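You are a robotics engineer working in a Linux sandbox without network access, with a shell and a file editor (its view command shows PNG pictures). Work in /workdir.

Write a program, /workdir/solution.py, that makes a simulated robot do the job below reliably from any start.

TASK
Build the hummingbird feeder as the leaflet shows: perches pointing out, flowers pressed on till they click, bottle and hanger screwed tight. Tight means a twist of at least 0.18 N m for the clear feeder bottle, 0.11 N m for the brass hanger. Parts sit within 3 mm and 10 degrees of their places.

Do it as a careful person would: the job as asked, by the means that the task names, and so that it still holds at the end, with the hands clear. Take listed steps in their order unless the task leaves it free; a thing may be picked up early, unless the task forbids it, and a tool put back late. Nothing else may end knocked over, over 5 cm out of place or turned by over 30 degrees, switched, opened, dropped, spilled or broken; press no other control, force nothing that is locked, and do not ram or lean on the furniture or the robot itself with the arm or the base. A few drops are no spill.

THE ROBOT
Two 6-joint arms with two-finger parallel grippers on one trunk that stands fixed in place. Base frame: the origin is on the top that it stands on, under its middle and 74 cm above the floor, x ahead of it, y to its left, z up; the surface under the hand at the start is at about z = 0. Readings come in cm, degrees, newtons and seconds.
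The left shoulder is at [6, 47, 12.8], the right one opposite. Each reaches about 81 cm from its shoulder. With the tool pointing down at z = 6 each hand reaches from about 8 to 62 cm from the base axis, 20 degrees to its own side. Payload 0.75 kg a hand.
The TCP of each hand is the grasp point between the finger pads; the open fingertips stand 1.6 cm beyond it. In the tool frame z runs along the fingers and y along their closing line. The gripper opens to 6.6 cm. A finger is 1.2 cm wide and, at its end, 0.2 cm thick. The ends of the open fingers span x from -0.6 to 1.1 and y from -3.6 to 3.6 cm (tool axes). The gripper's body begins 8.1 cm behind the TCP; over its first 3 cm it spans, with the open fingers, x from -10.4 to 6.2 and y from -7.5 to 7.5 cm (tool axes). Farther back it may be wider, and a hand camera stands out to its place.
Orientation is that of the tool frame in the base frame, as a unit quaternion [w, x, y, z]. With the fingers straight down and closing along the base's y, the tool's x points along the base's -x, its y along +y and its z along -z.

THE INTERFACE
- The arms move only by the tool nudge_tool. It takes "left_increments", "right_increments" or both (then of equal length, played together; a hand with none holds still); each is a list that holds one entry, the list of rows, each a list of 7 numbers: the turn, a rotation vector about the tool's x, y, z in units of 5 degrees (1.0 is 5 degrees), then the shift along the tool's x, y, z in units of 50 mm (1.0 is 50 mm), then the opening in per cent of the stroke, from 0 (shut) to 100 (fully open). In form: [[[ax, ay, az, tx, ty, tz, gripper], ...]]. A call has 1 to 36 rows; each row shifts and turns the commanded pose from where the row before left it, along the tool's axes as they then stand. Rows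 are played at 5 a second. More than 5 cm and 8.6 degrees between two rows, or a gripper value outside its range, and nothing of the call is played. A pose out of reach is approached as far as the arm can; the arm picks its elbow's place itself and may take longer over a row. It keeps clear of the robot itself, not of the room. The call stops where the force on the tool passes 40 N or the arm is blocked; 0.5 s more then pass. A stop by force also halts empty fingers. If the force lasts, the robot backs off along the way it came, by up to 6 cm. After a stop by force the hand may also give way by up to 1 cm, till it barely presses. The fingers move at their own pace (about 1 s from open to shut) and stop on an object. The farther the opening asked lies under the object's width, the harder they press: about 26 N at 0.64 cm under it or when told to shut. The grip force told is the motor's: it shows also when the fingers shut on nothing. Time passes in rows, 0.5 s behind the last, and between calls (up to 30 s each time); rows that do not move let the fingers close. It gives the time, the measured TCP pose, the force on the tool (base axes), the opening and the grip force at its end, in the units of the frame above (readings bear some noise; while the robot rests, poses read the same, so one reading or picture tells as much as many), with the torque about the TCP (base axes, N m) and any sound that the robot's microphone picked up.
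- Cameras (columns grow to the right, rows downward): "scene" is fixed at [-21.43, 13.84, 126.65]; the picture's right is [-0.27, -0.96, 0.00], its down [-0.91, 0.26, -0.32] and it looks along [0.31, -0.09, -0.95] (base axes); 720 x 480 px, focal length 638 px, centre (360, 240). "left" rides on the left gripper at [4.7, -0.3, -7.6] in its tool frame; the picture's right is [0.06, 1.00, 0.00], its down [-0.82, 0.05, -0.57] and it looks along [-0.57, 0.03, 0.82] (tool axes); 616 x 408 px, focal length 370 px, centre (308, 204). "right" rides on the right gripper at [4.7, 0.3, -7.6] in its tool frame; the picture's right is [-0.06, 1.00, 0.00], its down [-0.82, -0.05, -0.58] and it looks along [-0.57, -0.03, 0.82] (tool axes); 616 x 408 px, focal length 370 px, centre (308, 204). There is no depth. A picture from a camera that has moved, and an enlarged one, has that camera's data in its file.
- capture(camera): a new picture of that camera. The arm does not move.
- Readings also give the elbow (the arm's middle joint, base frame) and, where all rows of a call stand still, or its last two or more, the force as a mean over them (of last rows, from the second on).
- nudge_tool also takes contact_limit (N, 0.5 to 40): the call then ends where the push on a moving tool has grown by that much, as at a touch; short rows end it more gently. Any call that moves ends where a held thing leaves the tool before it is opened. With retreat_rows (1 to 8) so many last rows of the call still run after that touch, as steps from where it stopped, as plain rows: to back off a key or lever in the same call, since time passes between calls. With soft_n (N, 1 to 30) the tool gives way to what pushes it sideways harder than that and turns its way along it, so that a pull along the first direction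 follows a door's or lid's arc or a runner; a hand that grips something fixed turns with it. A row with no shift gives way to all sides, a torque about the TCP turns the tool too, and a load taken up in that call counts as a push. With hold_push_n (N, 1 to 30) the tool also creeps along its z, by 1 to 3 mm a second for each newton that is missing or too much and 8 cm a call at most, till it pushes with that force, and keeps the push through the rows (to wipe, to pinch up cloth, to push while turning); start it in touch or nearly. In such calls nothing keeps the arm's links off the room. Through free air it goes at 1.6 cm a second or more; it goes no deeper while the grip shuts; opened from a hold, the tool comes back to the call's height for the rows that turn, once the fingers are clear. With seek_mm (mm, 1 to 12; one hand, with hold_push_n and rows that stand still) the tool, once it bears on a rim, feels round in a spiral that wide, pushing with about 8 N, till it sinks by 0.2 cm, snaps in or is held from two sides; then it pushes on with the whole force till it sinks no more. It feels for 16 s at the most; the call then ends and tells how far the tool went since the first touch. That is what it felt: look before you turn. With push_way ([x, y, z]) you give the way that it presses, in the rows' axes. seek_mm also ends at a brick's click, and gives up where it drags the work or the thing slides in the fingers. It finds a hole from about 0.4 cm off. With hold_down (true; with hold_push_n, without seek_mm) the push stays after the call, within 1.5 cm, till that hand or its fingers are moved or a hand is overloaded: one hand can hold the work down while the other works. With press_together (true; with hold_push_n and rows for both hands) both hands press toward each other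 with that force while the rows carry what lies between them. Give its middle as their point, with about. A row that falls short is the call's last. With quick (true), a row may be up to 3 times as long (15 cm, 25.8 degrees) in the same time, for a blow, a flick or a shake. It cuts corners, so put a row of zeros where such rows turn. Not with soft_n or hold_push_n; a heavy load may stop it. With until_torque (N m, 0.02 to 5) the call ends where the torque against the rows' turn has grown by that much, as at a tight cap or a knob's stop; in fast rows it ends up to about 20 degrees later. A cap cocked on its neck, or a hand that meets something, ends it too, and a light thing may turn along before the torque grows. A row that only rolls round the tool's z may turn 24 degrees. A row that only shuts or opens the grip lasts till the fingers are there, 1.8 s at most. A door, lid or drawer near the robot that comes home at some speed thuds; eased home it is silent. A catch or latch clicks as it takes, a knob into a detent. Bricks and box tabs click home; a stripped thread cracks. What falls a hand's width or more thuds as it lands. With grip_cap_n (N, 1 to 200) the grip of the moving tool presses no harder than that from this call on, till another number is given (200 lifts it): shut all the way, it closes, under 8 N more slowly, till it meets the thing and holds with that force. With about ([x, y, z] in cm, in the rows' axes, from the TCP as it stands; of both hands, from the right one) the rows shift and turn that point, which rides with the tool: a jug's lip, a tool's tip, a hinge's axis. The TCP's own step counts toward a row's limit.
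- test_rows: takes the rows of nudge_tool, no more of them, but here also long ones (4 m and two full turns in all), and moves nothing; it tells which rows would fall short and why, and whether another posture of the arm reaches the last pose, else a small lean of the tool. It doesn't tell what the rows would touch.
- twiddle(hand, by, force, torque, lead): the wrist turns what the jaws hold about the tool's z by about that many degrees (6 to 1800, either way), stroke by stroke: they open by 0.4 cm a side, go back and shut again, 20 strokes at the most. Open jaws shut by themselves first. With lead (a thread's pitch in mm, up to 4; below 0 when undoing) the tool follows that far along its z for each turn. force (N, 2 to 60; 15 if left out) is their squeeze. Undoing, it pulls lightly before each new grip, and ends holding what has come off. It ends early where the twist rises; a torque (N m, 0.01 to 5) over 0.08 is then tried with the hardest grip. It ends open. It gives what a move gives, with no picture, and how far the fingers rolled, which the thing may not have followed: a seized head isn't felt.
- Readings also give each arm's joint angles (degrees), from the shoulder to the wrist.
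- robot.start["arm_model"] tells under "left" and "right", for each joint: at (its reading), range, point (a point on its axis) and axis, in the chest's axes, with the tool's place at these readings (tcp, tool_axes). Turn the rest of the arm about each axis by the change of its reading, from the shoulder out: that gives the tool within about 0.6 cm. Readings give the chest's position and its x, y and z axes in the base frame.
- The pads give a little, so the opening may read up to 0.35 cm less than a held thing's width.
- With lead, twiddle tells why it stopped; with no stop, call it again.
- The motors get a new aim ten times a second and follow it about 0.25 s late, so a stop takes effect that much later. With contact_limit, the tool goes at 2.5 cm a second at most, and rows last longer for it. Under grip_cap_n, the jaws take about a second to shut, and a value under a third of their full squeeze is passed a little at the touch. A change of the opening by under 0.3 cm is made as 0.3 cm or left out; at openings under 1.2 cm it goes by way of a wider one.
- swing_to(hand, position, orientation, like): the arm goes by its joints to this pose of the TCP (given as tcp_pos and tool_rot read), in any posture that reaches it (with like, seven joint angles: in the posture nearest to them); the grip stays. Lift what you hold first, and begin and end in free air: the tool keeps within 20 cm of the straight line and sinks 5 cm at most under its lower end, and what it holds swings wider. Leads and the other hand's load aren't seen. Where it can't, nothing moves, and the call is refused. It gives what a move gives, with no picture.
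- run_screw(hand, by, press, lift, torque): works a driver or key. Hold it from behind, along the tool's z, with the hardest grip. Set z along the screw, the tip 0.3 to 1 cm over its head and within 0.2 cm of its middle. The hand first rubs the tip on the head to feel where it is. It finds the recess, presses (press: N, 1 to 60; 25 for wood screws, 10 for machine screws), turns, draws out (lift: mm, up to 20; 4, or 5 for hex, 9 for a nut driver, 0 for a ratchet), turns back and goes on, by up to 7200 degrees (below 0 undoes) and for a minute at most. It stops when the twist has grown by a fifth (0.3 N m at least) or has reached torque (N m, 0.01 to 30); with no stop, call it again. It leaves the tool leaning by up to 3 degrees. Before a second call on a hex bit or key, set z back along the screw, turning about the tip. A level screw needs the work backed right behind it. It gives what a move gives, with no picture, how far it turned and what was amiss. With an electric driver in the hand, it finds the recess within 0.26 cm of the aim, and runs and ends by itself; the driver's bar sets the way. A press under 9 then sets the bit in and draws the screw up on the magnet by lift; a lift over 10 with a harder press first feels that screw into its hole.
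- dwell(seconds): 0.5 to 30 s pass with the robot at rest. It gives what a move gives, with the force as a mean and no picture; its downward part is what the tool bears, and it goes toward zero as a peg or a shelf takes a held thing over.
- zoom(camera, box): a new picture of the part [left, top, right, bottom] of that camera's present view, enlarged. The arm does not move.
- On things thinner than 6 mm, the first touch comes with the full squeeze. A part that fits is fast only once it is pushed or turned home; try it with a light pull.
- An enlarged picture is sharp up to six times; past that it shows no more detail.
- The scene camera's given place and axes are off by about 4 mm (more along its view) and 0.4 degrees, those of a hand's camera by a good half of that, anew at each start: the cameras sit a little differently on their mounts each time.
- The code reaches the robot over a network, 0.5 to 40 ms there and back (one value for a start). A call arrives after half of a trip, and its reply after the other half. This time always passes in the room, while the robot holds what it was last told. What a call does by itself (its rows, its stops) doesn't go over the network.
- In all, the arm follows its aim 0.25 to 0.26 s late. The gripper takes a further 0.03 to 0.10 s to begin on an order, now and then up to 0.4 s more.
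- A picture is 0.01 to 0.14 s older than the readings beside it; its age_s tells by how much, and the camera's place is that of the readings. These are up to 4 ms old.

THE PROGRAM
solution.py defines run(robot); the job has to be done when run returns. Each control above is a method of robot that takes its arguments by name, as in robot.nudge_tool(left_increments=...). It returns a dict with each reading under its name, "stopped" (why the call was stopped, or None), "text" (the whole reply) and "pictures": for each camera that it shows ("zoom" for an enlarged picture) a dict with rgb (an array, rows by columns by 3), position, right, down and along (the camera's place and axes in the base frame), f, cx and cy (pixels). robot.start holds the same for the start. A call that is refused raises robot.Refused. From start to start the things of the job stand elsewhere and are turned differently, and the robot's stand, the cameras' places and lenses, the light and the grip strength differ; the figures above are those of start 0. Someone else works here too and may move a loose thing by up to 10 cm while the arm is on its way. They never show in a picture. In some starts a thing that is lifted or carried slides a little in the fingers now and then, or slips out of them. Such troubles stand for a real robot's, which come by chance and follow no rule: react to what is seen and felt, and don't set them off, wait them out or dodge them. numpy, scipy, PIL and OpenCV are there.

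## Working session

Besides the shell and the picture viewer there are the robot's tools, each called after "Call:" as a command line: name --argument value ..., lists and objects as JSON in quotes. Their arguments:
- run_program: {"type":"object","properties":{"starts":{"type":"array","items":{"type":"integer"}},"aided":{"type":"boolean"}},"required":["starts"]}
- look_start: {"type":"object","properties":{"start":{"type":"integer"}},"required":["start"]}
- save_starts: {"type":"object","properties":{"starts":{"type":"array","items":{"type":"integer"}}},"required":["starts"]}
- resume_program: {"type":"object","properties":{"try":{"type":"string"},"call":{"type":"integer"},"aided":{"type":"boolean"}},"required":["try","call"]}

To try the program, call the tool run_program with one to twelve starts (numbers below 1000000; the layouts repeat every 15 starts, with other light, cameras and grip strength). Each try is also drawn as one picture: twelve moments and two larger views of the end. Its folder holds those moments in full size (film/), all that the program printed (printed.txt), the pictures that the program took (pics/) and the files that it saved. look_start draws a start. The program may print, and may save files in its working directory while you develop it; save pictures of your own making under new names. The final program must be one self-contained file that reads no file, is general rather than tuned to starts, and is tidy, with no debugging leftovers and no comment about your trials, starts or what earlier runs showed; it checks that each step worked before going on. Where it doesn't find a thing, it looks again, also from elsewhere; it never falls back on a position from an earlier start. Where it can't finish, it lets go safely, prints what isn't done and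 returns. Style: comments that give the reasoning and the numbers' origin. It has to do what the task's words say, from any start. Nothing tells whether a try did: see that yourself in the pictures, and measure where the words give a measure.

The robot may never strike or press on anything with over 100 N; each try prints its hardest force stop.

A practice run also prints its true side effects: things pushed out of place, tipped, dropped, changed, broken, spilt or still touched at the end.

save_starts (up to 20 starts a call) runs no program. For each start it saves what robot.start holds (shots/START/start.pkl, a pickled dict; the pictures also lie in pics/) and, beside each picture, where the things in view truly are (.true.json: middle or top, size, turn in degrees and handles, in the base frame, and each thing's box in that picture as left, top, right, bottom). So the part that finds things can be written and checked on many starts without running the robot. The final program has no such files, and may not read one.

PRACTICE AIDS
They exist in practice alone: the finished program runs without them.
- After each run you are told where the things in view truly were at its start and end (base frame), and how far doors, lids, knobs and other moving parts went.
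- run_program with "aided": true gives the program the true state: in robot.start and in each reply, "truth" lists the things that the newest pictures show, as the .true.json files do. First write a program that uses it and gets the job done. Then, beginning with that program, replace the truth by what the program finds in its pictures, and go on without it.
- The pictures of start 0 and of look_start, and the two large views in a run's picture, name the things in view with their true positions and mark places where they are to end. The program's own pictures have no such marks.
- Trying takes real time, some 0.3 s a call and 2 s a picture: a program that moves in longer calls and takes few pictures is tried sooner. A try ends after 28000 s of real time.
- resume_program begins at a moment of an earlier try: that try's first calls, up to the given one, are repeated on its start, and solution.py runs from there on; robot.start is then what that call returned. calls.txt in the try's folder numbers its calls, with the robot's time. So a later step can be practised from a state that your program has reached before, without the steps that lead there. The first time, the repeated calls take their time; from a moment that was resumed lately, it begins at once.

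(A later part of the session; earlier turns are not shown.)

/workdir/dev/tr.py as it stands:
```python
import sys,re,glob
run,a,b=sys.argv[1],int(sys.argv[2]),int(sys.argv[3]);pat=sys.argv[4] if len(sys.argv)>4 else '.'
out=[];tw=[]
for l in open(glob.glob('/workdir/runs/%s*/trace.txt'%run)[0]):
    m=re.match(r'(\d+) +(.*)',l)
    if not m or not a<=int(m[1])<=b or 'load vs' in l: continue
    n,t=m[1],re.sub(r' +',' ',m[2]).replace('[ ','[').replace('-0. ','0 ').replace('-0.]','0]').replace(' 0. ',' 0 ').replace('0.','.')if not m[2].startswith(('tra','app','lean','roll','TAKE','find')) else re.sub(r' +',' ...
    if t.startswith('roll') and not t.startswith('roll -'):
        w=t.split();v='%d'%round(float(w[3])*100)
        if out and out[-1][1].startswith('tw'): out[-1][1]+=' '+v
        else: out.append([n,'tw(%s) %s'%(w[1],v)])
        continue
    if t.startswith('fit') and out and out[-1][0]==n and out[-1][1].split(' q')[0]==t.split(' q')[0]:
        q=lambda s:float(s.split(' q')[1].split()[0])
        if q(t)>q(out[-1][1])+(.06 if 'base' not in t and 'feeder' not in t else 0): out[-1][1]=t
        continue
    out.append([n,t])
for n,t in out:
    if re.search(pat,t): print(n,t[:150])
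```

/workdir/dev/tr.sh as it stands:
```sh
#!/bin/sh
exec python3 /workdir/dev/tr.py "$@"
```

Call:
run_program --starts '[5,6,8,13,4,9]'

```text
start 5: the program ran to its end; ended at 1106 s after 718 calls; force stops 0; side effects: none; picture: runs/031_start5/film.png
truly, at the start (base frame, cm): feeder base middle [17.0, 5.4, 2.0], turned -76.0 degrees; green perch middle [18.8, 21.4, 0.8], turned -119.0 degrees; green perch middle [15.4, 31.2, 0.8], turned -93.0 degrees; green perch middle [21.0, 39.5, 0.8], turned -68.0 degrees; green perch middle [34.8, 21.6, 0.8], turned -116.0 degrees; green perch middle [27.7, 22.7, 0.8], turned -76.0 degrees; black gasket middle [3.1, -17.2, 2.0], turned -60.0 degrees; yellow flower middle [2.4, 20.6, 0.8], turned -115.0 degrees; yellow flower middle [2.9, 27.2, 0.8], turned -93.0 degrees; yellow flower middle [4.8, 35.4, 0.8], turned -96.0 degrees; yellow flower middle [-1.0, 12.7, 0.8], turned -75.0 degrees; yellow flower middle [10.4, 22.2, 0.8], turned -87.0 degrees; clear feeder bottle middle [19.4, -11.3, 7.1], turned -66.0 degrees; brass hanger middle [18.2, -18.8, 2.1], turned -75.0 degrees; leaflet middle [43.1, -7.1, 13.3], turned -91.0 degrees
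truly, at the end (base frame, cm): feeder base middle [17.3, 3.0, 2.0], turned -5.0 degrees; green perch middle [8.9, 1.6, 1.6], turned -167.0 degrees; green perch middle [22.9, 10.1, 1.6], turned 49.0 degrees; green perch middle [16.6, -5.1, 1.6], turned -95.0 degrees; green perch middle [25.3, 0.3, 1.6], turned -23.0 degrees; green perch middle [12.8, 10.9, 1.6], turned 121.0 degrees; red ant guard cup middle [17.3, 3.5, 14.8], turned 117.0 degrees; yellow flower middle [14.9, 7.5, 3.0], turned 140.0 degrees; yellow flower middle [21.6, 1.8, 3.0], turned -4.0 degrees; yellow flower middle [20.3, 7.0, 3.0], turned -76.0 degrees; yellow flower middle [12.8, 2.5, 3.0], turned -4.0 degrees; yellow flower middle [16.9, -1.0, 3.0], turned -76.0 degrees; clear feeder bottle middle [17.3, 3.6, 9.7], turned 76.0 degrees; brass hanger middle [17.3, 3.6, 17.9], turned 40.0 degrees
51 Trouble: the fingers missed the perch.
177 Trouble: the base is no longer where it was.
533 Trouble: the hanger is no longer where it was.
718 The feeder is built.

start 6: the program ran to its end; ended at 617 s after 349 calls; force stops 0; side effects: none; picture: runs/031_start6/film.png
truly, at the start (base frame, cm): feeder base middle [16.7, 2.2, 2.0], turned -79.0 degrees; green perch middle [17.8, 19.6, 0.8], turned -118.0 degrees; green perch middle [12.6, 32.3, 0.8], turned -84.0 degrees; green perch middle [19.0, 42.2, 0.8], turned -71.0 degrees; green perch middle [27.7, 22.2, 0.8], turned -77.0 degrees; green perch middle [23.2, 33.8, 0.8], turned -92.0 degrees; black gasket middle [3.8, -15.9, 2.0], turned -64.0 degrees; red ant guard cup middle [10.1, -25.4, 1.0], turned -55.0 degrees; yellow flower middle [-1.2, 7.5, 0.8], turned -73.0 degrees; yellow flower middle [4.4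, 20.1, 0.8], turned -71.0 degrees; yellow flower middle [-0.6, 32.3, 0.8], turned -71.0 degrees; yellow flower middle [0.5, 12.4, 0.8], turned -115.0 degrees; yellow flower middle [18.1, 25.6, 0.8], turned -95.0 degrees; clear feeder bottle middle [19.4, -15.4, 7.1], turned -104.0 degrees; brass hanger middle [-1.0, -28.5, 2.1], turned -93.0 degrees; leaflet middle [44.6, 5.6, 13.3], turned -92.0 degrees
truly, at the end (base frame, cm): feeder base middle [17.4, 3.1, 2.0], turned 147.0 degrees; green perch middle [25.4, 0.3, 1.6], turned -15.0 degrees; green perch middle [21.8, 9.9, 1.6], turned 57.0 degrees; green perch middle [11.7, 9.4, 1.6], turned 129.0 degrees; green perch middle [17.5, -6.0, 1.6], turned -87.0 degrees; green perch middle [9.0, -0.4, 1.6], turned -159.0 degrees; black gasket middle [3.8, -15.9, 2.0], turned -64.0 degrees; red ant guard cup middle [10.1, -25.4, 1.0], turned -55.0 degrees; yellow flower middle [-1.2, 7.5, 0.8], turned -73.0 degrees; yellow flower middle [14.2, 6.2, 3.0], turned 147.0 degrees; yellow flower middle [21.5, 1.4, 3.0], turned 74.0 degrees; yellow flower middle [12.8, 1.0, 3.0], turned 146.0 degrees; yellow flower middle [19.6, 6.5, 3.0], turned 75.0 degrees; clear feeder bottle middle [19.4, -15.4, 7.1], turned -104.0 degrees; brass hanger middle [-1.0, -28.5, 2.1], turned -93.0 degrees
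270 Trouble: the hand met something on its way to the flower.
280 Trouble: the hand met something on its way to the flower.
290 Trouble: the hand met something on its way to the flower.
300 Trouble: the hand met something on its way to the flower.
304 Trouble: the left arm was stopped: out of reach.
314 Trouble: the hand met something on its way to the flower.
324 Trouble: the hand met something on its way to the flower.
334 Trouble: the hand met something on its way to the flower.
343 Trouble: the left arm was stopped: out of reach.
348 Stopped: Trouble('the flower could not be built in')
349 Not built in: 1 x flower, 1 x gasket, 1 x bottle, 1 x cup, 1 x hanger.

start 8: the program ran to its end; ended at 1040 s after 680 calls; force stops 0; side effects: none; picture: runs/031_start8/film.png
truly, at the start (base frame, cm): feeder base middle [15.5, -2.8, 2.0], turned 87.0 degrees; green perch middle [3.7, -12.3, 0.8], turned 93.0 degrees; green perch middle [11.2, -28.6, 0.8], turned 95.0 degrees; green perch middle [17.5, -38.0, 0.8], turned 105.0 degrees; green perch middle [6.8, -19.7, 0.8], turned 120.0 degrees; green perch middle [4.4, -32.5, 0.8], turned 98.0 degrees; black gasket middle [25.7, 15.6, 2.0], turned 100.0 degrees; red ant guard cup middle [20.9, 31.7, 1.0], turned 105.0 degrees; yellow flower middle [27.8, -15.4, 0.8], turned 81.0 degrees; yellow flower middle [31.4, -25.7, 0.8], turned 87.0 degrees; yellow flower middle [32.2, -20.2, 0.8], turned 95.0 degrees; yellow flower middle [17.7, -15.7, 0.8], turned 106.0 degrees; yellow flower middle [19.4, -24.4, 0.8], turned 105.0 degrees; clear feeder bottle middle [14.8, 18.3, 7.1], turned 86.0 degrees; brass hanger middle [27.4, 29.6, 2.1], turned 97.0 degrees; gasket rest middle [25.7, 15.6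, 0.9], turned 100.0 degrees
truly, at the end (base frame, cm): feeder base middle [17.8, 2.4, 2.0], turned -135.0 degrees; green perch middle [26.7, 0.8, 1.6], turned -8.0 degrees; green perch middle [12.0, 8.1, 1.6], turned 135.0 degrees; green perch middle [19.6, -6.5, 1.6], turned -80.0 degrees; green perch middle [22.0, 9.8, 1.6], turned 64.0 degrees; green perch middle [10.5, -2.0, 1.6], turned -152.0 degrees; red ant guard cup middle [18.1, 2.0, 14.8], turned 59.0 degrees; yellow flower middle [18.9, -2.5, 3.0], turned -62.0 degrees; yellow flower middle [14.9, 5.2, 3.0], turned -135.0 degrees; yellow flower middle [14.1, -0.1, 3.0], turned -62.0 degrees; yellow flower middle [22.7, 1.3, 3.0], turned 81.0 degrees; yellow flower middle [20.2, 6.1, 3.0], turned 153.0 degrees; clear feeder bottle middle [18.1, 2.0, 9.7], turned 1.0 degrees; brass hanger middle [18.1, 2.0, 17.9], turned 115.0 degrees; gasket rest middle [25.7, 15.6, 0.9], turned 100.0 degrees
315 Trouble: the flower is no longer where it was.
680 The feeder is built.

start 13: the program ran to its end; ended at 1120 s after 741 calls; force stops 0; side effects: none; picture: runs/031_start13/film.png
truly, at the start (base frame, cm): feeder base middle [14.4, 5.9, 2.0], turned -89.0 degrees; green perch middle [27.1, 17.0, 0.8], turned -89.0 degrees; green perch middle [26.8, 34.3, 0.8], turned -72.0 degrees; clear feeder bottle middle [18.3, -7.9, 7.1], turned -91.0 degrees
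truly, at the end (base frame, cm): feeder base middle [21.2, -0.9, 2.0], turned -62.0 degrees; green perch middle [23.1, -9.1, 1.6], turned -80.0 degrees; green perch middle [14.0, -4.7, 1.6], turned -152.0 degrees; green perch middle [15.4, 5.4, 1.6], turned 136.0 degrees; red ant guard cup middle [21.6, -0.6, 14.8], turned 16.0 degrees; yellow flower middle [17.6, -2.8, 3.0], turned 81.0 degrees; yellow flower middle [18.3, 2.6, 3.0], turned 154.0 degrees; yellow flower middle [26.2, -1.3, 3.0], turned -63.0 degrees; yellow flower middle [23.6, 3.5, 3.0], turned 82.0 degrees; yellow flower middle [22.4, -5.2, 3.0], turned -62.0 degrees; clear feeder bottle middle [21.6, -0.6, 9.7], turned -143.0 degrees
84 Trouble: there is no free way for the left arm.
459 Trouble: the cup is no longer where it was.
741 The feeder is built.

start 4: the program ran to its end; ended at 1051 s after 680 calls; force stops 0; side effects: none; picture: runs/031_start4/film.png
truly, at the start (base frame, cm): feeder base middle [16.5, 5.2, 2.0], turned -75.0 degrees; green perch middle [16.7, 22.3, 0.8], turned -106.0 degrees; green perch middle [18.7, 29.7, 0.8], turned -82.0 degrees; green perch middle [12.1, 34.3, 0.8], turned -100.0 degrees; green perch middle [35.3, 20.6, 0.8], turned -104.0 degrees; green perch middle [30.1, 28.9, 0.8], turned -74.0 degrees; black gasket middle [2.8, -11.0, 2.0], turned -58.0 degrees; red ant guard cup middle [21.8, -25.3, 1.0], turned -100.0 degrees; yellow flower middle [-1.3, 11.0, 0.8], turned -66.0 degrees; yellow flower middle [0.6, 19.6, 0.8], turned -93.0 degrees; yellow flower middle [1.1, 25.9, 0.8], turned -105.0 degrees; yellow flower middle [7.4, 19.8, 0.8], turned -89.0 degrees; yellow flower middle [6.2, 25.3, 0.8], turned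 -94.0 degrees; clear feeder bottle middle [23.7, -13.6, 7.1], turned -102.0 degrees; brass hanger middle [6.5, -28.5, 2.1], turned -62.0 degrees; leaflet middle [47.7, -8.1, 13.3], turned -83.0 degrees
truly, at the end (base frame, cm): feeder base middle [18.7, -0.8, 2.0], turned 94.0 degrees; green perch middle [10.8, 3.8, 1.6], turned 145.0 degrees; green perch middle [11.6, -6.4, 1.6], turned -139.0 degrees; green perch middle [26.8, -0.2, 1.6], turned 4.0 degrees; green perch middle [20.1, 7.6, 1.6], turned 78.0 degrees; green perch middle [21.4, -8.8, 1.6], turned -68.0 degrees; red ant guard cup middle [18.2, -0.8, 14.8], turned -153.0 degrees; yellow flower middle [14.2, 1.6, 3.0], turned -121.0 degrees; yellow flower middle [19.9, -5.1, 3.0], turned -50.0 degrees; yellow flower middle [19.2, 3.7, 3.0], turned 95.0 degrees; yellow flower middle [22.8, -0.4, 3.0], turned 22.0 degrees; yellow flower middle [14.6, -3.8, 3.0], turned -122.0 degrees; clear feeder bottle middle [18.2, -0.8, 9.7], turned 138.0 degrees; brass hanger middle [18.2, -0.8, 17.9], turned 22.0 degrees
143 Trouble: the perch is no longer where it was.
215 Trouble: the flower did not click.
414 Trouble: the base is no longer where it was.
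658 Trouble: the hanger is not seen on its seat.
680 The feeder is built.

start 9: the program ran to its end; ended at 1191 s after 802 calls; force stops 0; side effects: none; picture: runs/031_start9/film.png
truly, at the start (base frame, cm): feeder base middle [16.7, 4.3, 2.0], turned -99.0 degrees; green perch middle [20.6, 18.1, 0.8], turned -123.0 degrees; green perch middle [12.9, 31.8, 0.8], turned -99.0 degrees; green perch middle [20.7, 30.7, 0.8], turned -84.0 degrees; green perch middle [27.9, 19.8, 0.8], turned -78.0 degrees; green perch middle [28.2, 32.5, 0.8], turned -98.0 degrees; black gasket middle [6.8, -16.3, 2.0], turned -58.0 degrees; red ant guard cup middle [26.9, -19.6, 1.0], turned -86.0 degrees; yellow flower middle [0.1, 14.0, 0.8], turned -116.0 degrees; yellow flower middle [4.7, 19.5, 0.8], turned -111.0 degrees; yellow flower middle [-2.6, 30.5, 0.8], turned -98.0 degrees; yellow flower middle [12.4, 19.9, 0.8], turned -107.0 degrees; yellow flower middle [3.1, 24.7, 0.8], turned -101.0 degrees; clear feeder bottle middle [21.3, -11.4, 7.1], turned -96.0 degrees; brass hanger middle [-2.4, -18.6, 2.1], turned -103.0 degrees; leaflet middle [43.2, 14.6, 13.3], turned -94.0 degrees
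truly, at the end (base frame, cm): feeder base middle [16.7, 1.2, 2.0], turned 170.0 degrees; green perch middle [10.4, -5.3, 1.6], turned -136.0 degrees; green perch middle [25.2, 2.0, 1.6], turned 8.0 degrees; green perch middle [20.4, -7.0, 1.6], turned -64.0 degrees; green perch middle [18.1, 9.2, 1.6], turned 80.0 degrees; green perch middle [9.0, 4.8, 1.6], turned 152.0 degrees; black gasket middle [16.7, 0.8, 2.4], turned -127.0 degrees; red ant guard cup middle [16.6, 0.7, 14.8], turned -122.0 degrees; yellow flower middle [12.5, 2.9, 3.0], turned 171.0 degrees; yellow flower middle [18.6, -3.4, 3.0], turned -46.0 degrees; yellow flower middle [13.3, -2.5, 3.0], turned 97.0 degrees; yellow flower middle [21.2, 1.4, 3.0], turned 27.0 degrees; yellow flower middle [17.4, 5.3, 3.0], turned 97.0 degrees; clear feeder bottle middle [16.6, 0.7, 9.7], turned -170.0 degrees; brass hanger middle [16.6, 0.7, 17.9], turned -22.0 degrees; leaflet middle [43.2, 14.6, 13.3], turned -94.0 degrees
454 Trouble: the hanger has slid in the fingers.
802 The feeder is built.
```

```bash
cd /workdir; dev/tr.sh 031_start6 262 345 'TAKE|!!|SHIFT|travel left p.-|travel left p. ?[0-3]\.' | cut -c1-175 | head -24
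```

```text
265 TAKE flower left [-1.51 7.62] pitch 30
267 travel left p[-4. 9.9 6.7] e[1.2 3.1 3.5] F[4. 6.9 -0.8] w4.42 yaw -217
270 !! None left hand out of reach, approached as far as the arm can: row 1 (row 1: the arm would meet the robot's body; short by .9 cm and .0 degrees) | 
275 TAKE flower left [-1.35 7.54] pitch 30
277 travel left p[-0.4 10.2 6.6] e[-0.9 -3.6 2.1] F[0.6 -1.1 4.4] w4.39 yaw 71
280 !! None left hand out of reach, approached as far as the arm can: row 1 (row 1: the arm would meet the robot's body; short by .9 cm and 1.0 degrees) |
281 !! None left hand out of reach, approached as far as the arm can: row 1 (row 1: the arm would meet the robot's body; short by .3 cm and .0 degrees) | 
285 TAKE flower left [-1.38 7.56] pitch 20
287 travel left p[-3.1 8.8 6.9] e[1.7 -1.3 0.2] F[3.8 7. -1.4] w4.39 yaw -217
290 !! None left hand out of reach, approached as far as the arm can: row 1 (row 1: the arm would meet the robot's body; short by .6 cm and 1.0 degrees) |
295 TAKE flower left [-1.38 7.53] pitch 20
297 travel left p[-0.5 9.9 6.9] e[1.2 1.4 0.8] F[0. -0.6 4.1] w4.39 yaw 71
300 !! None left hand out of reach, approached as far as the arm can: row 1 (row 1: the arm would meet the robot's body; short by .8 cm and .0 degrees) | 
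301 !! None left hand out of reach, approached as far as the arm can: row 1 (row 1: the arm would meet the robot's body; short by .4 cm and .0 degrees) | 
303 !! None left hand out of reach, approached as far as the arm can: row 1 (row 1: the arm would meet the robot's body; short by 2.0 cm and 1.0 degrees) 
304 !! None left hand out of reach, approached as far as the arm can: row 1 (row 1: the arm would meet the robot's body; short by 2.7 cm and 2.0 degrees) 
305 !! None left hand out of reach, approached as far as the arm can: row 2 (row 2: the arm would meet the robot's body; short by .3 cm and .0 degrees) | 
307 !! stopped in row 1 (left hand): the arm was blocked (arm near the robot's body); the commanded pose is now the measured one head pan, tilt: [14.0, 68
309 TAKE flower left [-1.39 7.55] pitch 30
311 travel left p[-4. 9.2 6.6] e[-0.6 -3.2 2.5] F[4.9 7.2 -0.7] w4.39 yaw -217
314 !! None left hand out of reach, approached as far as the arm can: row 1 (row 1: the arm would meet the robot's body; short by .8 cm and 1.0 degrees) |
319 TAKE flower left [-1.37 7.54] pitch 30
321 travel left p[-0.4 10.6 6.4] e[-0.7 0.1 0.3] F[0.3 -0.3 4.5] w4.39 yaw 71
324 !! None left hand out of reach, approached as far as the arm can: row 1 (row 1: the arm would meet the robot's body; short by .8 cm and 1.0 degrees) |
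```

```bash
cd /workdir; for r in 031_start5 031_start4 031_start9; do echo $r; dev/tr.sh $r 0 2000 'ADD [bh]|^tw|ADD gasket' | awk '/ADD/{k=$3; if(k!=p){printf "\n%s:",k; p=k} else if(k=="gasket") printf " tamp"; next} {$1="";printf "%s;",$0}' | cut -c1-900; echo; done
```

```text
031_start5

gasket: tamp
bottle: tw(20) 6 8 7 8 6 7 7 6 8; tw(20) 7 9 8 6 8 4 6 10 6 5 3 8 6 6 6 7; tw(20) 10 8 11 8 13 10 13 10 12 10 11 17 19; tw(4) 30 53;
hanger: tw(20) 9 9 6 8 10 7 8 10 6 7 6; tw(20) 9 6 6 7 7 9 9 7 10 6; tw(20) 4 5 2 7 4 6 4 3 7 7 2 8 7 8 4 7; tw(20) 7 7 8 5 9 5 5 7 11; tw(20) 7 8 6 8 10 8 8 6 8; tw(20) 5 6 5 3 2 7 10 6 7; tw(20) 5 7 5 22; tw(4) 10 17 9 14 22 24 30;

031_start4

gasket: tamp tamp tamp
bottle: tw(20) 6 8 5 5 2 6 4 5; tw(20) 6 6 6 2 3 2 0 4 2 2 7 3 5 -1 0 2; tw(20) 4 5 4 3 -1 2 4 6 6 5 3 7 11 16; tw(4) 28 33 32;
hanger: tw(20) 4 2 0 -1 5 -1 3 2 0 -1 2; tw(20) 0 0 4 1 2 0 3 3 -1; tw(20) 1 2 4 2 3 3 4 2 3; tw(20) 2 4 2 4 -2 4 3 4 0; tw(20) 4 3 1 1 2 1 4 1 -1; tw(20) 1 3 4 3 0 2 2 0 2; tw(20) 4 8 6 18; tw(4) 10 9 6 15 20 22;

031_start9

gasket:
bottle: tw(20) 11 9 9 9 9 7 7 6; tw(20) 10 11 9 9 11 8 10 11 8 11 9 5 9 8 9 6; tw(20) 10 12 12 5 5 8 8 7 7 11 10 8 17 17; tw(4) 28 46;
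hanger: tw(20) 5 8 5 7 7 6 8 2 5 4 6 7 5; tw(20) 4 4 6 9 6 5 5 7 10; tw(20) 3 9 8 10 7 6 4 7 6; tw(20) 5 5 8 8 6 5 4 8 8; tw(20) 5 7 6 8 9 10 10 8 10; tw(20) 7 7 8 4 6 5 5 3 8; tw(20) 5 5 4 3 4 6 5 3 8; tw(20) 8 5 8 6 9 9 6 2 6; tw(4) 4 6 5 7 5 4 3 5 5 3 3 5 4 4 3 5 6 5 7 7; tw(4) 6 5 3 1 5 4 4 6 2 6 1 4 2 2 0 0 5 2 5 6; tw(4) 3 2 0 4 1 5 6 2 1 1 1 6 3 7 2 0 2 3 6 3; tw(4) 5 4 10 14 16 17 9 3 10 19 21 17 21 22 22 22 22 23 17 23; tw(4) 9 5 7 12 24 27;
```

```bash
cd /workdir; ls; wc -l src/*.py; cat dev/mk.sh
```

```text
dev
pics
runs
shots
solution.py
src
start0
   83 src/a_geom.py
  257 src/b_vision.py
   94 src/c_parts.py
  219 src/d_arm.py
   25 src/e_calib.py
  134 src/f_room.py
  145 src/g_find.py
  383 src/h_hands.py
  335 src/i_job.py
 1675 total
#!/bin/sh
# dev build (with tracing): dev/mk.sh [extra.py]; final build: dev/mk.sh final
cd /workdir
if [ "$1" = final ]; then cat src/[a-z]_*.py > solution.py; else cat src/[a-z]_*.py "$@" dev/trace.py > solution.py; fi
python3 -c "import solution"
```

```bash
cd /workdir; cat src/a_geom.py src/d_arm.py src/f_room.py
```

```text
from collections import namedtuple
from contextlib import suppress
from copy import copy
from itertools import product

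import cv2
import numpy as np
from scipy.optimize import least_squares
from scipy.spatial import ConvexHull
from scipy.spatial.transform import Rotation

DEG = np.pi / 180
EX, EY, EZ = np.eye(3)


# ----------------------------------------------------------------------------
# Poses: 4 x 4 matrices, lengths in cm, angles in radians unless marked.
# ----------------------------------------------------------------------------

def rot(vector):
    return cv2.Rodrigues(np.asarray(vector, float))[0]


def rotvec(matrix):
    return Rotation.from_matrix(matrix).as_rotvec()


def pose(position=(0, 0, 0), axes=None):
    out = np.eye(4)
    out[:3, 3] = position
    if axes is not None:
        out[:3, :3] = axes
    return out


def upright(x, y, z=0.0, yaw=0.0):
    return pose((x, y, z), rot((0, 0, yaw)))


def inv(frame):
    return pose(-frame[:3, :3].T @ frame[:3, 3], frame[:3, :3].T)


def apply(frame, points):
    return np.asarray(points) @ frame[:3, :3].T + frame[:3, 3]


def step(change):
    """The pose for a small change (shift, turn); offset() is its inverse."""
    return pose(change[:3], rot(change[3:]))


def offset(start, end):
    change = inv(start) @ end
    return np.r_[change[:3, 3], rotvec(change[:3, :3])]


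def yaw_of(frame):
    return np.arctan2(frame[1, 0], frame[0, 0])


def flat(frame, height=0.0):
    return upright(*frame[:2, 3], height, yaw_of(frame))


def tilt_of(frame):
    return np.arccos(np.clip(frame[2, 2], -1, 1))


def wrap(angle, period=2 * np.pi):
    return (angle + period / 2) % period - period / 2


def heading(angle):
    return np.array([np.cos(angle), np.sin(angle), 0.0])


def norm(vector):
    return np.linalg.norm(vector, axis=-1)


def skew(v):
    return np.array([[0, -v[2], v[1]], [v[2], 0, -v[0]], [-v[1], v[0], 0]])


# ----------------------------------------------------------------------------
# An arm: its kinematics, and moves that make up for its soft, sticky joints.
# ----------------------------------------------------------------------------

DOWN = np.diag([-1.0, 1.0, -1.0])
STROKE = 6.6
STIFFNESS = np.array([65, 400, 320, 16, 56, 7])     # N m / rad, from pressing on the table
SCATTER = np.array([0.07, 0.14, 0.2, 0.1, 0.15, 0.12]) * DEG  # of a joint that repeats a move


def hand_pose(position, yaw, pitch=0.0):
    """Fingers down, camera looking toward yaw; a pitch leans the hand that way too."""
    return pose(position, rot((0, 0, yaw)) @ DOWN @ rot((0, pitch, 0)))


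def raised(frame, height):
    return pose((0, 0, height)) @ frame


def backed(tool, distance):
    return tool @ pose((0, 0, -distance))


def unit_pose(position, quaternion):
    return pose(position, Rotation.from_quat(np.roll(quaternion, -1)).as_matrix())


class Arm:
    """Poses are true ones: the readings, put right by the calibration (slip, mount)."""

    def __init__(self, robot, side):
        self.robot, self.side = robot, side
        model, chest = robot.start["arm_model"][side], robot.start["chest position"]
        self.shoulder, elbow, wrist = np.array(model["point"])[[1, 3, 5]] + chest
        tcp = np.add(model["tcp"], chest)
        self.upper, self.fore, self.length = norm(np.diff([self.shoulder, elbow, wrist, tcp], axis=0))
        ahead = heading(np.arctan2(*(wrist - self.shoulder)[1::-1])) @ (elbow - self.shoulder)
        self.kink = np.arcsin(ahead / self.upper) - model["at"][1] * DEG
        self.range = np.delete(model["range"], 2, axis=0).T * DEG
        # The camera's place on the tool as the robot states it, to one more digit.
        self.sign = np.sign(self.shoulder[1])
        self.told_mount = pose((4.7, -0.28 * self.sign, -7.585),
                               rot((0, 0, (90 - 3.43 * self.sign) * DEG)) @ rot((-35.1 * DEG, 0, 0)))
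        self.slip, self.mount, self.gain = np.zeros(6), self.told_mount, np.ones(3)

        # A joint stops short of its command by a sag plus a friction band on the
        # side it came from. Both start at typical values and are learnt (Kalman).
        self.lag = np.array([[0, -0.75, 0, 0, 0, 0], [0.12, 0.7, 0.38, 0.17, 0.2, 0.2]]).T * DEG
        self.lag_spread = np.tile(np.diag([0.5, 0.08]) ** 2 * DEG ** 2, (6, 1, 1))
        self.way, self.opening, self.push = np.zeros(6), STROKE, 0.0
        self.load = self.taken = None  # the held part, and its pose in the tool when it was taken
        self.clicked = False
        self.read(robot.start)
        self.aim, self.goal = self.forward(self.joints + self.lag[:, 0]), self.hand

    def links(self, joints):
        """The elbow's place and the tool's pose."""
        waist, upper, fore = rot((0, 0, -joints[0])), joints[1] + self.kink, joints[1] + joints[2]
        elbow = self.shoulder + self.upper * waist @ (np.sin(upper), 0, np.cos(upper))
        forearm = waist @ rot((0, fore, 0))
        axes = forearm @ rot((0, 0, -joints[3])) @ rot((0, joints[4], 0)) @ rot((0, 0, -joints[5]))
        return elbow, pose(elbow + self.fore * forearm[:, 2] + self.length * axes[:, 2], axes)

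    def forward(self, joints):
        return self.links(joints)[1]

    def inverse(self, tool):
        """The joints for a pose, elbow up; past its reach the arm comes out straight."""
        span = tool[:3, 3] - self.length * tool[:3, 2] - self.shoulder
        bearing, slope = np.arctan2(span[1], span[0]), np.arctan2(norm(span[:2]), span[2])
        upper, fore = (np.arccos(np.clip((span @ span + a * a - b * b) / (2 * a * norm(span)), -1, 1))
                       for a, b in ((self.upper, self.fore), (self.fore, self.upper)))
        wrist = (rot((0, 0, bearing)) @ rot((0, slope + fore, 0))).T @ tool[:3, :3]
        return np.array([-bearing, slope - upper - self.kink, upper + fore + self.kink,
                         -np.arctan2(wrist[1, 2], wrist[0, 2]), np.arccos(np.clip(wrist[2, 2], -1, 1)),
                         -np.arctan2(wrist[2, 1], -wrist[2, 0])])

    def read(self, reply):
        self.reply, key = reply, self.side + "_"
        self.joints = self.inverse(unit_pose(reply[key + "tcp_pos"], reply[key + "tool_rot"]))
        self.width = reply[key + "gripper_width"]
        self.clicked |= "snap" in reply["text"]

    @property
    def hand(self):
        return self.forward(self.joints + self.slip)

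    def look(self):
        view = View(self.robot.capture(camera=self.side)["pictures"][self.side], self)
        self.joints = view.joints
        return view

    def split(self, tool):
        """Position, lean and yaw; the yaw is unwound so that the wrist's roll stays in range."""
        axis = np.cross(-EZ, tool[:3, 2])
        lean = axis / max(norm(axis), 1e-9) * np.arccos(np.clip(-tool[2, 2], -1, 1))
        joints = self.inverse(tool)
        yaw, near = yaw_of(rot(-lean) @ tool[:3, :3] @ DOWN), joints[5] - joints[0]
        return np.r_[tool[:3, 3], lean[:2], near + wrap(yaw - near)]

    def path(self, stops, pace):
        """Poses along straight lines through the stops, at most pace cm or 2 * pace degrees apart."""
        marks = np.array([self.split(stop) for stop in stops])
        legs = np.diff(marks, axis=0)
        cost = np.maximum(norm(legs[:, :3]), (norm(legs[:, 3:5]) + np.abs(legs[:, 5])) / DEG / 2) / pace
        ends = np.r_[0, np.cumsum(cost + 1e-9)]
        # The first and last rows are short, so that the soft joints don't swing.
        rows = int(np.ceil(ends[-1] + 1.3))
        size = np.minimum(np.minimum(np.arange(1, rows + 1) / 2, np.arange(rows, 0, -1) / 2.5), 1)
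        along = np.cumsum(size) / size.sum() * ends[-1]
        return [pose(mark[:3], rot((*mark[3:5], 0)) @ rot((0, 0, mark[5])) @ DOWN)
                for mark in np.column_stack([np.interp(along, ends, column) for column in marks.T])]

    def play(self, aims, **options):
        """Commands these poses of the reading, a row each. False if the robot ended it early."""
        rows, before = [], self.aim
        for aim in aims:
            change = offset(before, aim)
            limit = 23.5 if norm(change[:5]) < 1e-7 else 8.5  # a pure roll may be longer
            parts = int(max(norm(change[:3]) / 4.9, norm(change[3:]) / (limit * DEG))) + 1
            for k in range(parts):
                shift = rot(change[3:] * k / parts).T @ change[:3]
                rows.append([*(change[3:] / parts / (5 * DEG)).tolist(), *(shift / parts / 5).tolist(),
                             100 * self.opening / STROKE])
            before = aim
        self.aim = before
        for first in range(0, len(rows), 36):
            self.read(self.robot.nudge_tool(**{self.side + "_increments": [rows[first:first + 36]]}, **options))
            if self.reply["stopped"] or "out of reach" in self.reply["text"]:
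                self.anchor()
                return False
        return True

    def anchor(self):
        """After a stop the robot's command starts anew from about where the tool is."""
        self.aim, self.goal, self.way, self.push = self.forward(self.joints), self.hand, np.zeros(6), 0.0
        self.lag_spread[:, 0, 0] += (0.4 * DEG) ** 2

    def yielding(self, joints):
        """How far the joints' springs give for each newton that the tool pushes down."""
        height = self.forward(joints)[2, 3]
        lever = np.array([self.forward(joints + 1e-4 * axis)[2, 3] - height for axis in np.eye(6)]) / 1e-4
        return -lever / 100 / STIFFNESS

    def go(self, *stops, pace=3.5, **options):
        """Moves through free air, and learns from where the joints come to rest."""
        start = at = self.joints
        command, aims, travel = self.inverse(self.aim), [], np.zeros(6)
        for tool in self.path([self.hand, *stops], pace):
            wanted = self.inverse(tool) - self.slip
            # Turning a joint round costs more accuracy than a tiny step gains.
            moves = ((wanted - at) * self.way > 0) | (np.abs(wanted - at) > 0.25 * self.lag[:, 1])
            way = np.where(moves, np.sign(wanted - at), self.way)
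            travel = np.where(way == self.way, travel, 0) + moves * np.abs(wanted - at)
            at, self.way = np.where(moves, wanted, at), way
            command = np.where(moves, at + self.lag[:, 0] + way * self.lag[:, 1], command)
            aims.append(self.forward(command))
        self.goal, self.push = stops[-1], 0.0
        if not self.play(aims, **options):
            return False
        self.lag_spread[:, 0, 0] += (0.03 * DEG) ** 2 + (0.006 * norm((at - start)[:3])) ** 2
        for j in np.flatnonzero(travel > 0.2 * self.lag[:, 1]):
            seen, spread = np.array([1, self.way[j]]), self.lag_spread[j]
            gain = spread @ seen / (seen @ spread @ seen + SCATTER[j] ** 2)
            self.lag[j] += gain * (command[j] - self.joints[j] - seen @ self.lag[j])
            spread -= np.outer(gain, seen @ spread)
        return True

    def lean(self, push, *stops, pace=0.3, **options):
        """A move in touch: on from the last goal through the stops, then a straight push (N).

        The joints keep their present friction allowance, so that no jolt arises.
        """
        give = self.yielding(self.joints)
        lead = self.inverse(self.aim) - self.inverse(self.goal) - self.push * give
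        joints = [self.inverse(tool) for tool in self.path([self.goal, *stops], pace)] if stops else []
        forces = [self.push] * len(joints)
        if push != self.push or not stops:
            forces += [*np.linspace(self.push, push, int(abs(push - self.push) / 4) + 2)[1:], push, push]
        self.goal, self.push = (self.goal, *stops)[-1], push
        joints += [self.inverse(self.goal)] * (len(forces) - len(joints))
        return self.play([self.forward(q + lead + force * give) for q, force in zip(joints, forces)], **options)

    def approach(self, target, tolerance=0.07, tries=4):
        """Comes down on a pose with a run-up in every joint, so that friction acts one way.

        What it misses by (cm, the height counted half) corrects the next try.
        """
        wanted = self.inverse(target) - self.slip
        run = self.inverse(raised(target, 1)) - self.slip - wanted
        way = np.where(np.abs(run) < 0.15 * DEG, 1, -np.sign(run))
        run = -way * np.maximum(np.abs(run), 2 * self.lag[:, 1] + 0.1 * DEG)
        for attempt in range(tries):
            command = wanted + self.lag[:, 0] + way * self.lag[:, 1]
            self.goal, self.way, self.push = target, way, 0.0
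            if not self.play([self.forward(command + share * run) for share in (1.6, 1.6, 1, 0.5, 0.15, 0)]):
                return False
            self.lag[:, 0] += (wanted - self.joints) * (0.9 if attempt == 0 else 0.6)
            if norm((self.hand[:3, 3] - target[:3, 3]) * (1, 1, 0.5)) < tolerance:
                break
        return True

    def roll(self, angle, pace=20 * DEG, **options):
        """Turns the last joint alone; a positive angle tightens a right-hand thread."""
        rows = int(np.ceil(abs(angle) / pace))
        self.goal = self.goal @ upright(0, 0, 0, angle)
        return self.play([self.aim @ upright(0, 0, 0, angle * (k + 1) / rows) for k in range(rows)], **options)

    def relax(self):
        """Stops pushing, and stays where the hand is."""
        start, end = self.inverse(self.aim), self.joints + self.lag[:, 0]
        self.goal, self.way, self.push = self.hand, np.zeros(6), 0.0
        self.play([self.forward(start + share * (end - start)) for share in (0.5, 1)])

    def grip(self, opening):
        self.opening = opening
        self.play([self.aim])


# ----------------------------------------------------------------------------
# The room: what stands where, and ways for a hand through it.
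# ----------------------------------------------------------------------------

class Trouble(Exception):
    """A step did not go as planned."""


def ring_of(radius, post):
    return [(*(radius * heading(k * FIFTH))[:2], *post) for k in range(5)]


# Upright posts (x, y, radius, top) that enclose each thing, in its own axes.
POSTS = {kind: np.array(posts, float) for kind, posts in dict(
    base=[(0, 0, 6.2, DECK_Z), (0, 0, 1.15, NECK_Z), *ring_of(PEG_R, (1.3, TAB_Z)),
          *ring_of(PEG_R, (0.5, PEG_Z)), *ring_of(NIPPLE_R, (0.4, NIPPLE_Z))],
    perch=[(0, 0, 1.1, 1.6), (1.9, 0, 0.6, 0.6), *((3.14, y, 0.55, 0.75) for y in (-1.7, -0.85, 0, 0.85, 1.7))],
    flower=[(0, 0, 1.4, 1.6)], gasket=[(0, 0, 1.9, 0.4)], cup=[(0, 0, 2.7, 2)],
    rest=[(0, 0, 4.3, 0.8), *((x, 0, 1.3, RIDGE_Z) for x in (-2.3, 2.3))],
    bottle=[(0, 0, 2.8, LID_Z), (0, 0, 0.8, STUD_Z)], hanger=[(0, 0, 1.35, 4.2)]).items()}
# The robot's own mast (foot, clamp) and the feet and turrets of its arms.
FIXED = np.array([(0, 0, 5, 4), (0, 0, 4.5, 10), *((6, y, *post) for y in (47, -47) for post in ((10.3, 2), (6, 17)))])
POLE = np.array([(0, 0, 8), (-17, 0, 60)])


def posts_of(kind, frame):
    return np.insert(apply(frame, POSTS[kind][:, [0, 1, 3]]), 2, POSTS[kind][:, 2], axis=1)


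def radius_of(kind):
    return (norm(POSTS[kind][:, :2]) + POSTS[kind][:, 2]).max()


def beyond(out, up):
    """The distance from a cylinder, given that from its side and that from its end."""
    return np.where((out > 0) & (up > 0), np.hypot(out, up), np.maximum(out, up))


def filled(xs, ys, zs):
    return block(*(np.linspace(low, high, int((high - low) / 2.2) + 2) for low, high in (xs, ys, zs)))


# The gripper's rail, the mount behind it, the camera and the wrist, in the tool's axes.
BODY = np.vstack([filled((-2.7, 2.7), (-7.5, 7.5), (-11, -8.1)), filled((-10.4, -2.7), (-3, 3), (-15, -10.5)),
                  filled((2.7, 6.2), (-2.5, 2.5), (-10, -7.5)), filled((-3, 3), (-3, 3), (-22, -13))])


def hand_points(opening, load=None):
    """Points on a hand and on what it holds, each with the room (cm) that it asks for."""
    points = [np.c_[BODY, np.full(len(BODY), 0.9)]]
    for back in (0, 0.8, 1.8, 3, 4.5, 6):  # the fingers grow wider and thicker from the tip
        ys = opening / 2 + np.array([0.1 * back, 0.25 + 0.32 * back])
        finger = block(np.linspace(-0.14 - 0.37 * back, 0.81 + 0.25 * back, 3), np.r_[ys, -ys], [1.62 - back])
        points.append(np.c_[finger, np.full(len(finger), 0.15 + 0.08 * back)])
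    for x, y, radius, top in POSTS[load.kind] if load else ():
        held = lathe([(radius, z) for z in np.linspace(0, top, int(top / 3) + 2)], 8, load.frame @ pose((x, y, 0)))
        points.append(np.c_[held, np.zeros(len(held))])
    return np.vstack(points)


class Thing:
    """Its frame is in the room when loose, on the base when built in, in the tool when held."""

    def __init__(self, kind, frame):
        self.kind, self.frame, self.fast, self.tries = kind, frame, False, 0


class Room:
    def __init__(self):
        self.base = self.leaflet = self.rest = None
        self.loose, self.built = [], []

    def posts(self, without=None, base=None):
        """The posts of all things but one; with base, as if the feeder stood at that pose."""
        base = self.base.frame if base is None else base
        placed = [(self.base, base), *((thing, base @ thing.frame) for thing in self.built),
                  *((thing, thing.frame) for thing in (self.rest, *self.loose) if thing)]
        return np.vstack([FIXED, *(posts_of(thing.kind, frame) for thing, frame in placed if thing is not without)])

    def gaps(self, points, posts):
        """How far each point is from the nearest post, the mast's pole or the leaflet."""
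        gap = beyond(norm(points[:, None, :2] - posts[:, :2]) - posts[:, 2], points[:, 2:] - posts[:, 3]).min(1)
        along = (POLE[1] - POLE[0]) / norm(POLE[1] - POLE[0])
        gap = np.minimum(gap, norm(np.cross(points - POLE[0], along)) - 2.3)
        if self.leaflet is not None:
            x, y, z = apply(inv(self.leaflet), points).T
            faces = [(z - 1) * np.sin(LEAN) - x * np.cos(LEAN), -x, np.abs(y) - 22, z - 26.5, x - 19.3]
            gap = np.minimum(gap, np.max(faces, axis=0) - 0.7)  # its place is known less well
        return gap

    def clearance(self, arm, tool, points, posts):
        """The room to spare (cm) for a hand at this pose; far below 0 if its arm can't take it."""
        joints = arm.inverse(tool) - arm.slip
        elbow = arm.links(joints)[0]
        # A nearly straight arm is weak, and an elbow that leans far back may meet a wall.
        if (((joints < arm.range[0] + 3 * DEG) | (joints > arm.range[1] - 3 * DEG)).any() or joints[2] < 24 * DEG
                or abs(elbow[1]) > abs(arm.shoulder[1]) + 10 or elbow[0] < arm.shoulder[0] - 16):
            return -10.0
        placed = apply(tool, points[:, :3])
        # The robot keeps a hand off this band round its arm's turret (mapped with test_rows).
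        out, up = norm(placed[:, :2] - arm.shoulder[:2]) - 11.6, np.abs(placed[:, 2] - 6.65) - 1.8
        table = np.where(points[:, 3] < 0.5, np.inf, placed[:, 2])  # only fingertips and loads go down to it
        return (np.min([self.gaps(placed, posts), beyond(out, up), table], axis=0) - points[:, 3]).min()

    def route(self, arm, goal):
        """The stops of the lowest, plainest way to a pose that keeps 1.2 cm to spare, or None."""
        points, posts, start = hand_points(max(arm.opening, arm.width), arm.load), self.posts(), arm.hand
        spare = [self.clearance(arm, tool, points, posts) for tool in (start, goal)]
        if spare[1] < 0:
            return None

        def need(tool):
            """Less room will do near an end that has less itself."""
            return min(1.2, *(least - 0.2 + max(0, norm(end[:3, 3] - tool[:3, 3]) - 3) * max(0.25, -least / 3)
                              for least, end in zip(spare, (start, goal))))

        def free(stops):
            tools = arm.path([start, *stops], 2.0)
            return all(self.clearance(arm, tool, points, posts) > need(tool) for tool in tools[::-3] + tools)

        for via in (None, (22, 24), (20, 10), (30, 36), (14, 20), (24, 0)):
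            for height in (0, 9, 13, 17, 21, 26, 31):
                above = [raised(end, max(0, height - end[2, 3])) for end in (start, goal)]
                if via is None:
                    ways = [above]
                else:
                    middle = [pose((via[0], arm.sign * via[1], max(height, 9)), end[:3, :3]) for end in (start, goal)]
                    ways = [middle, [above[0], *middle, above[1]], [above[0], *middle], [*middle, above[1]]]
                for way in ways:
                    if free([*way, goal]):
                        return [*way, goal]
        return None
```

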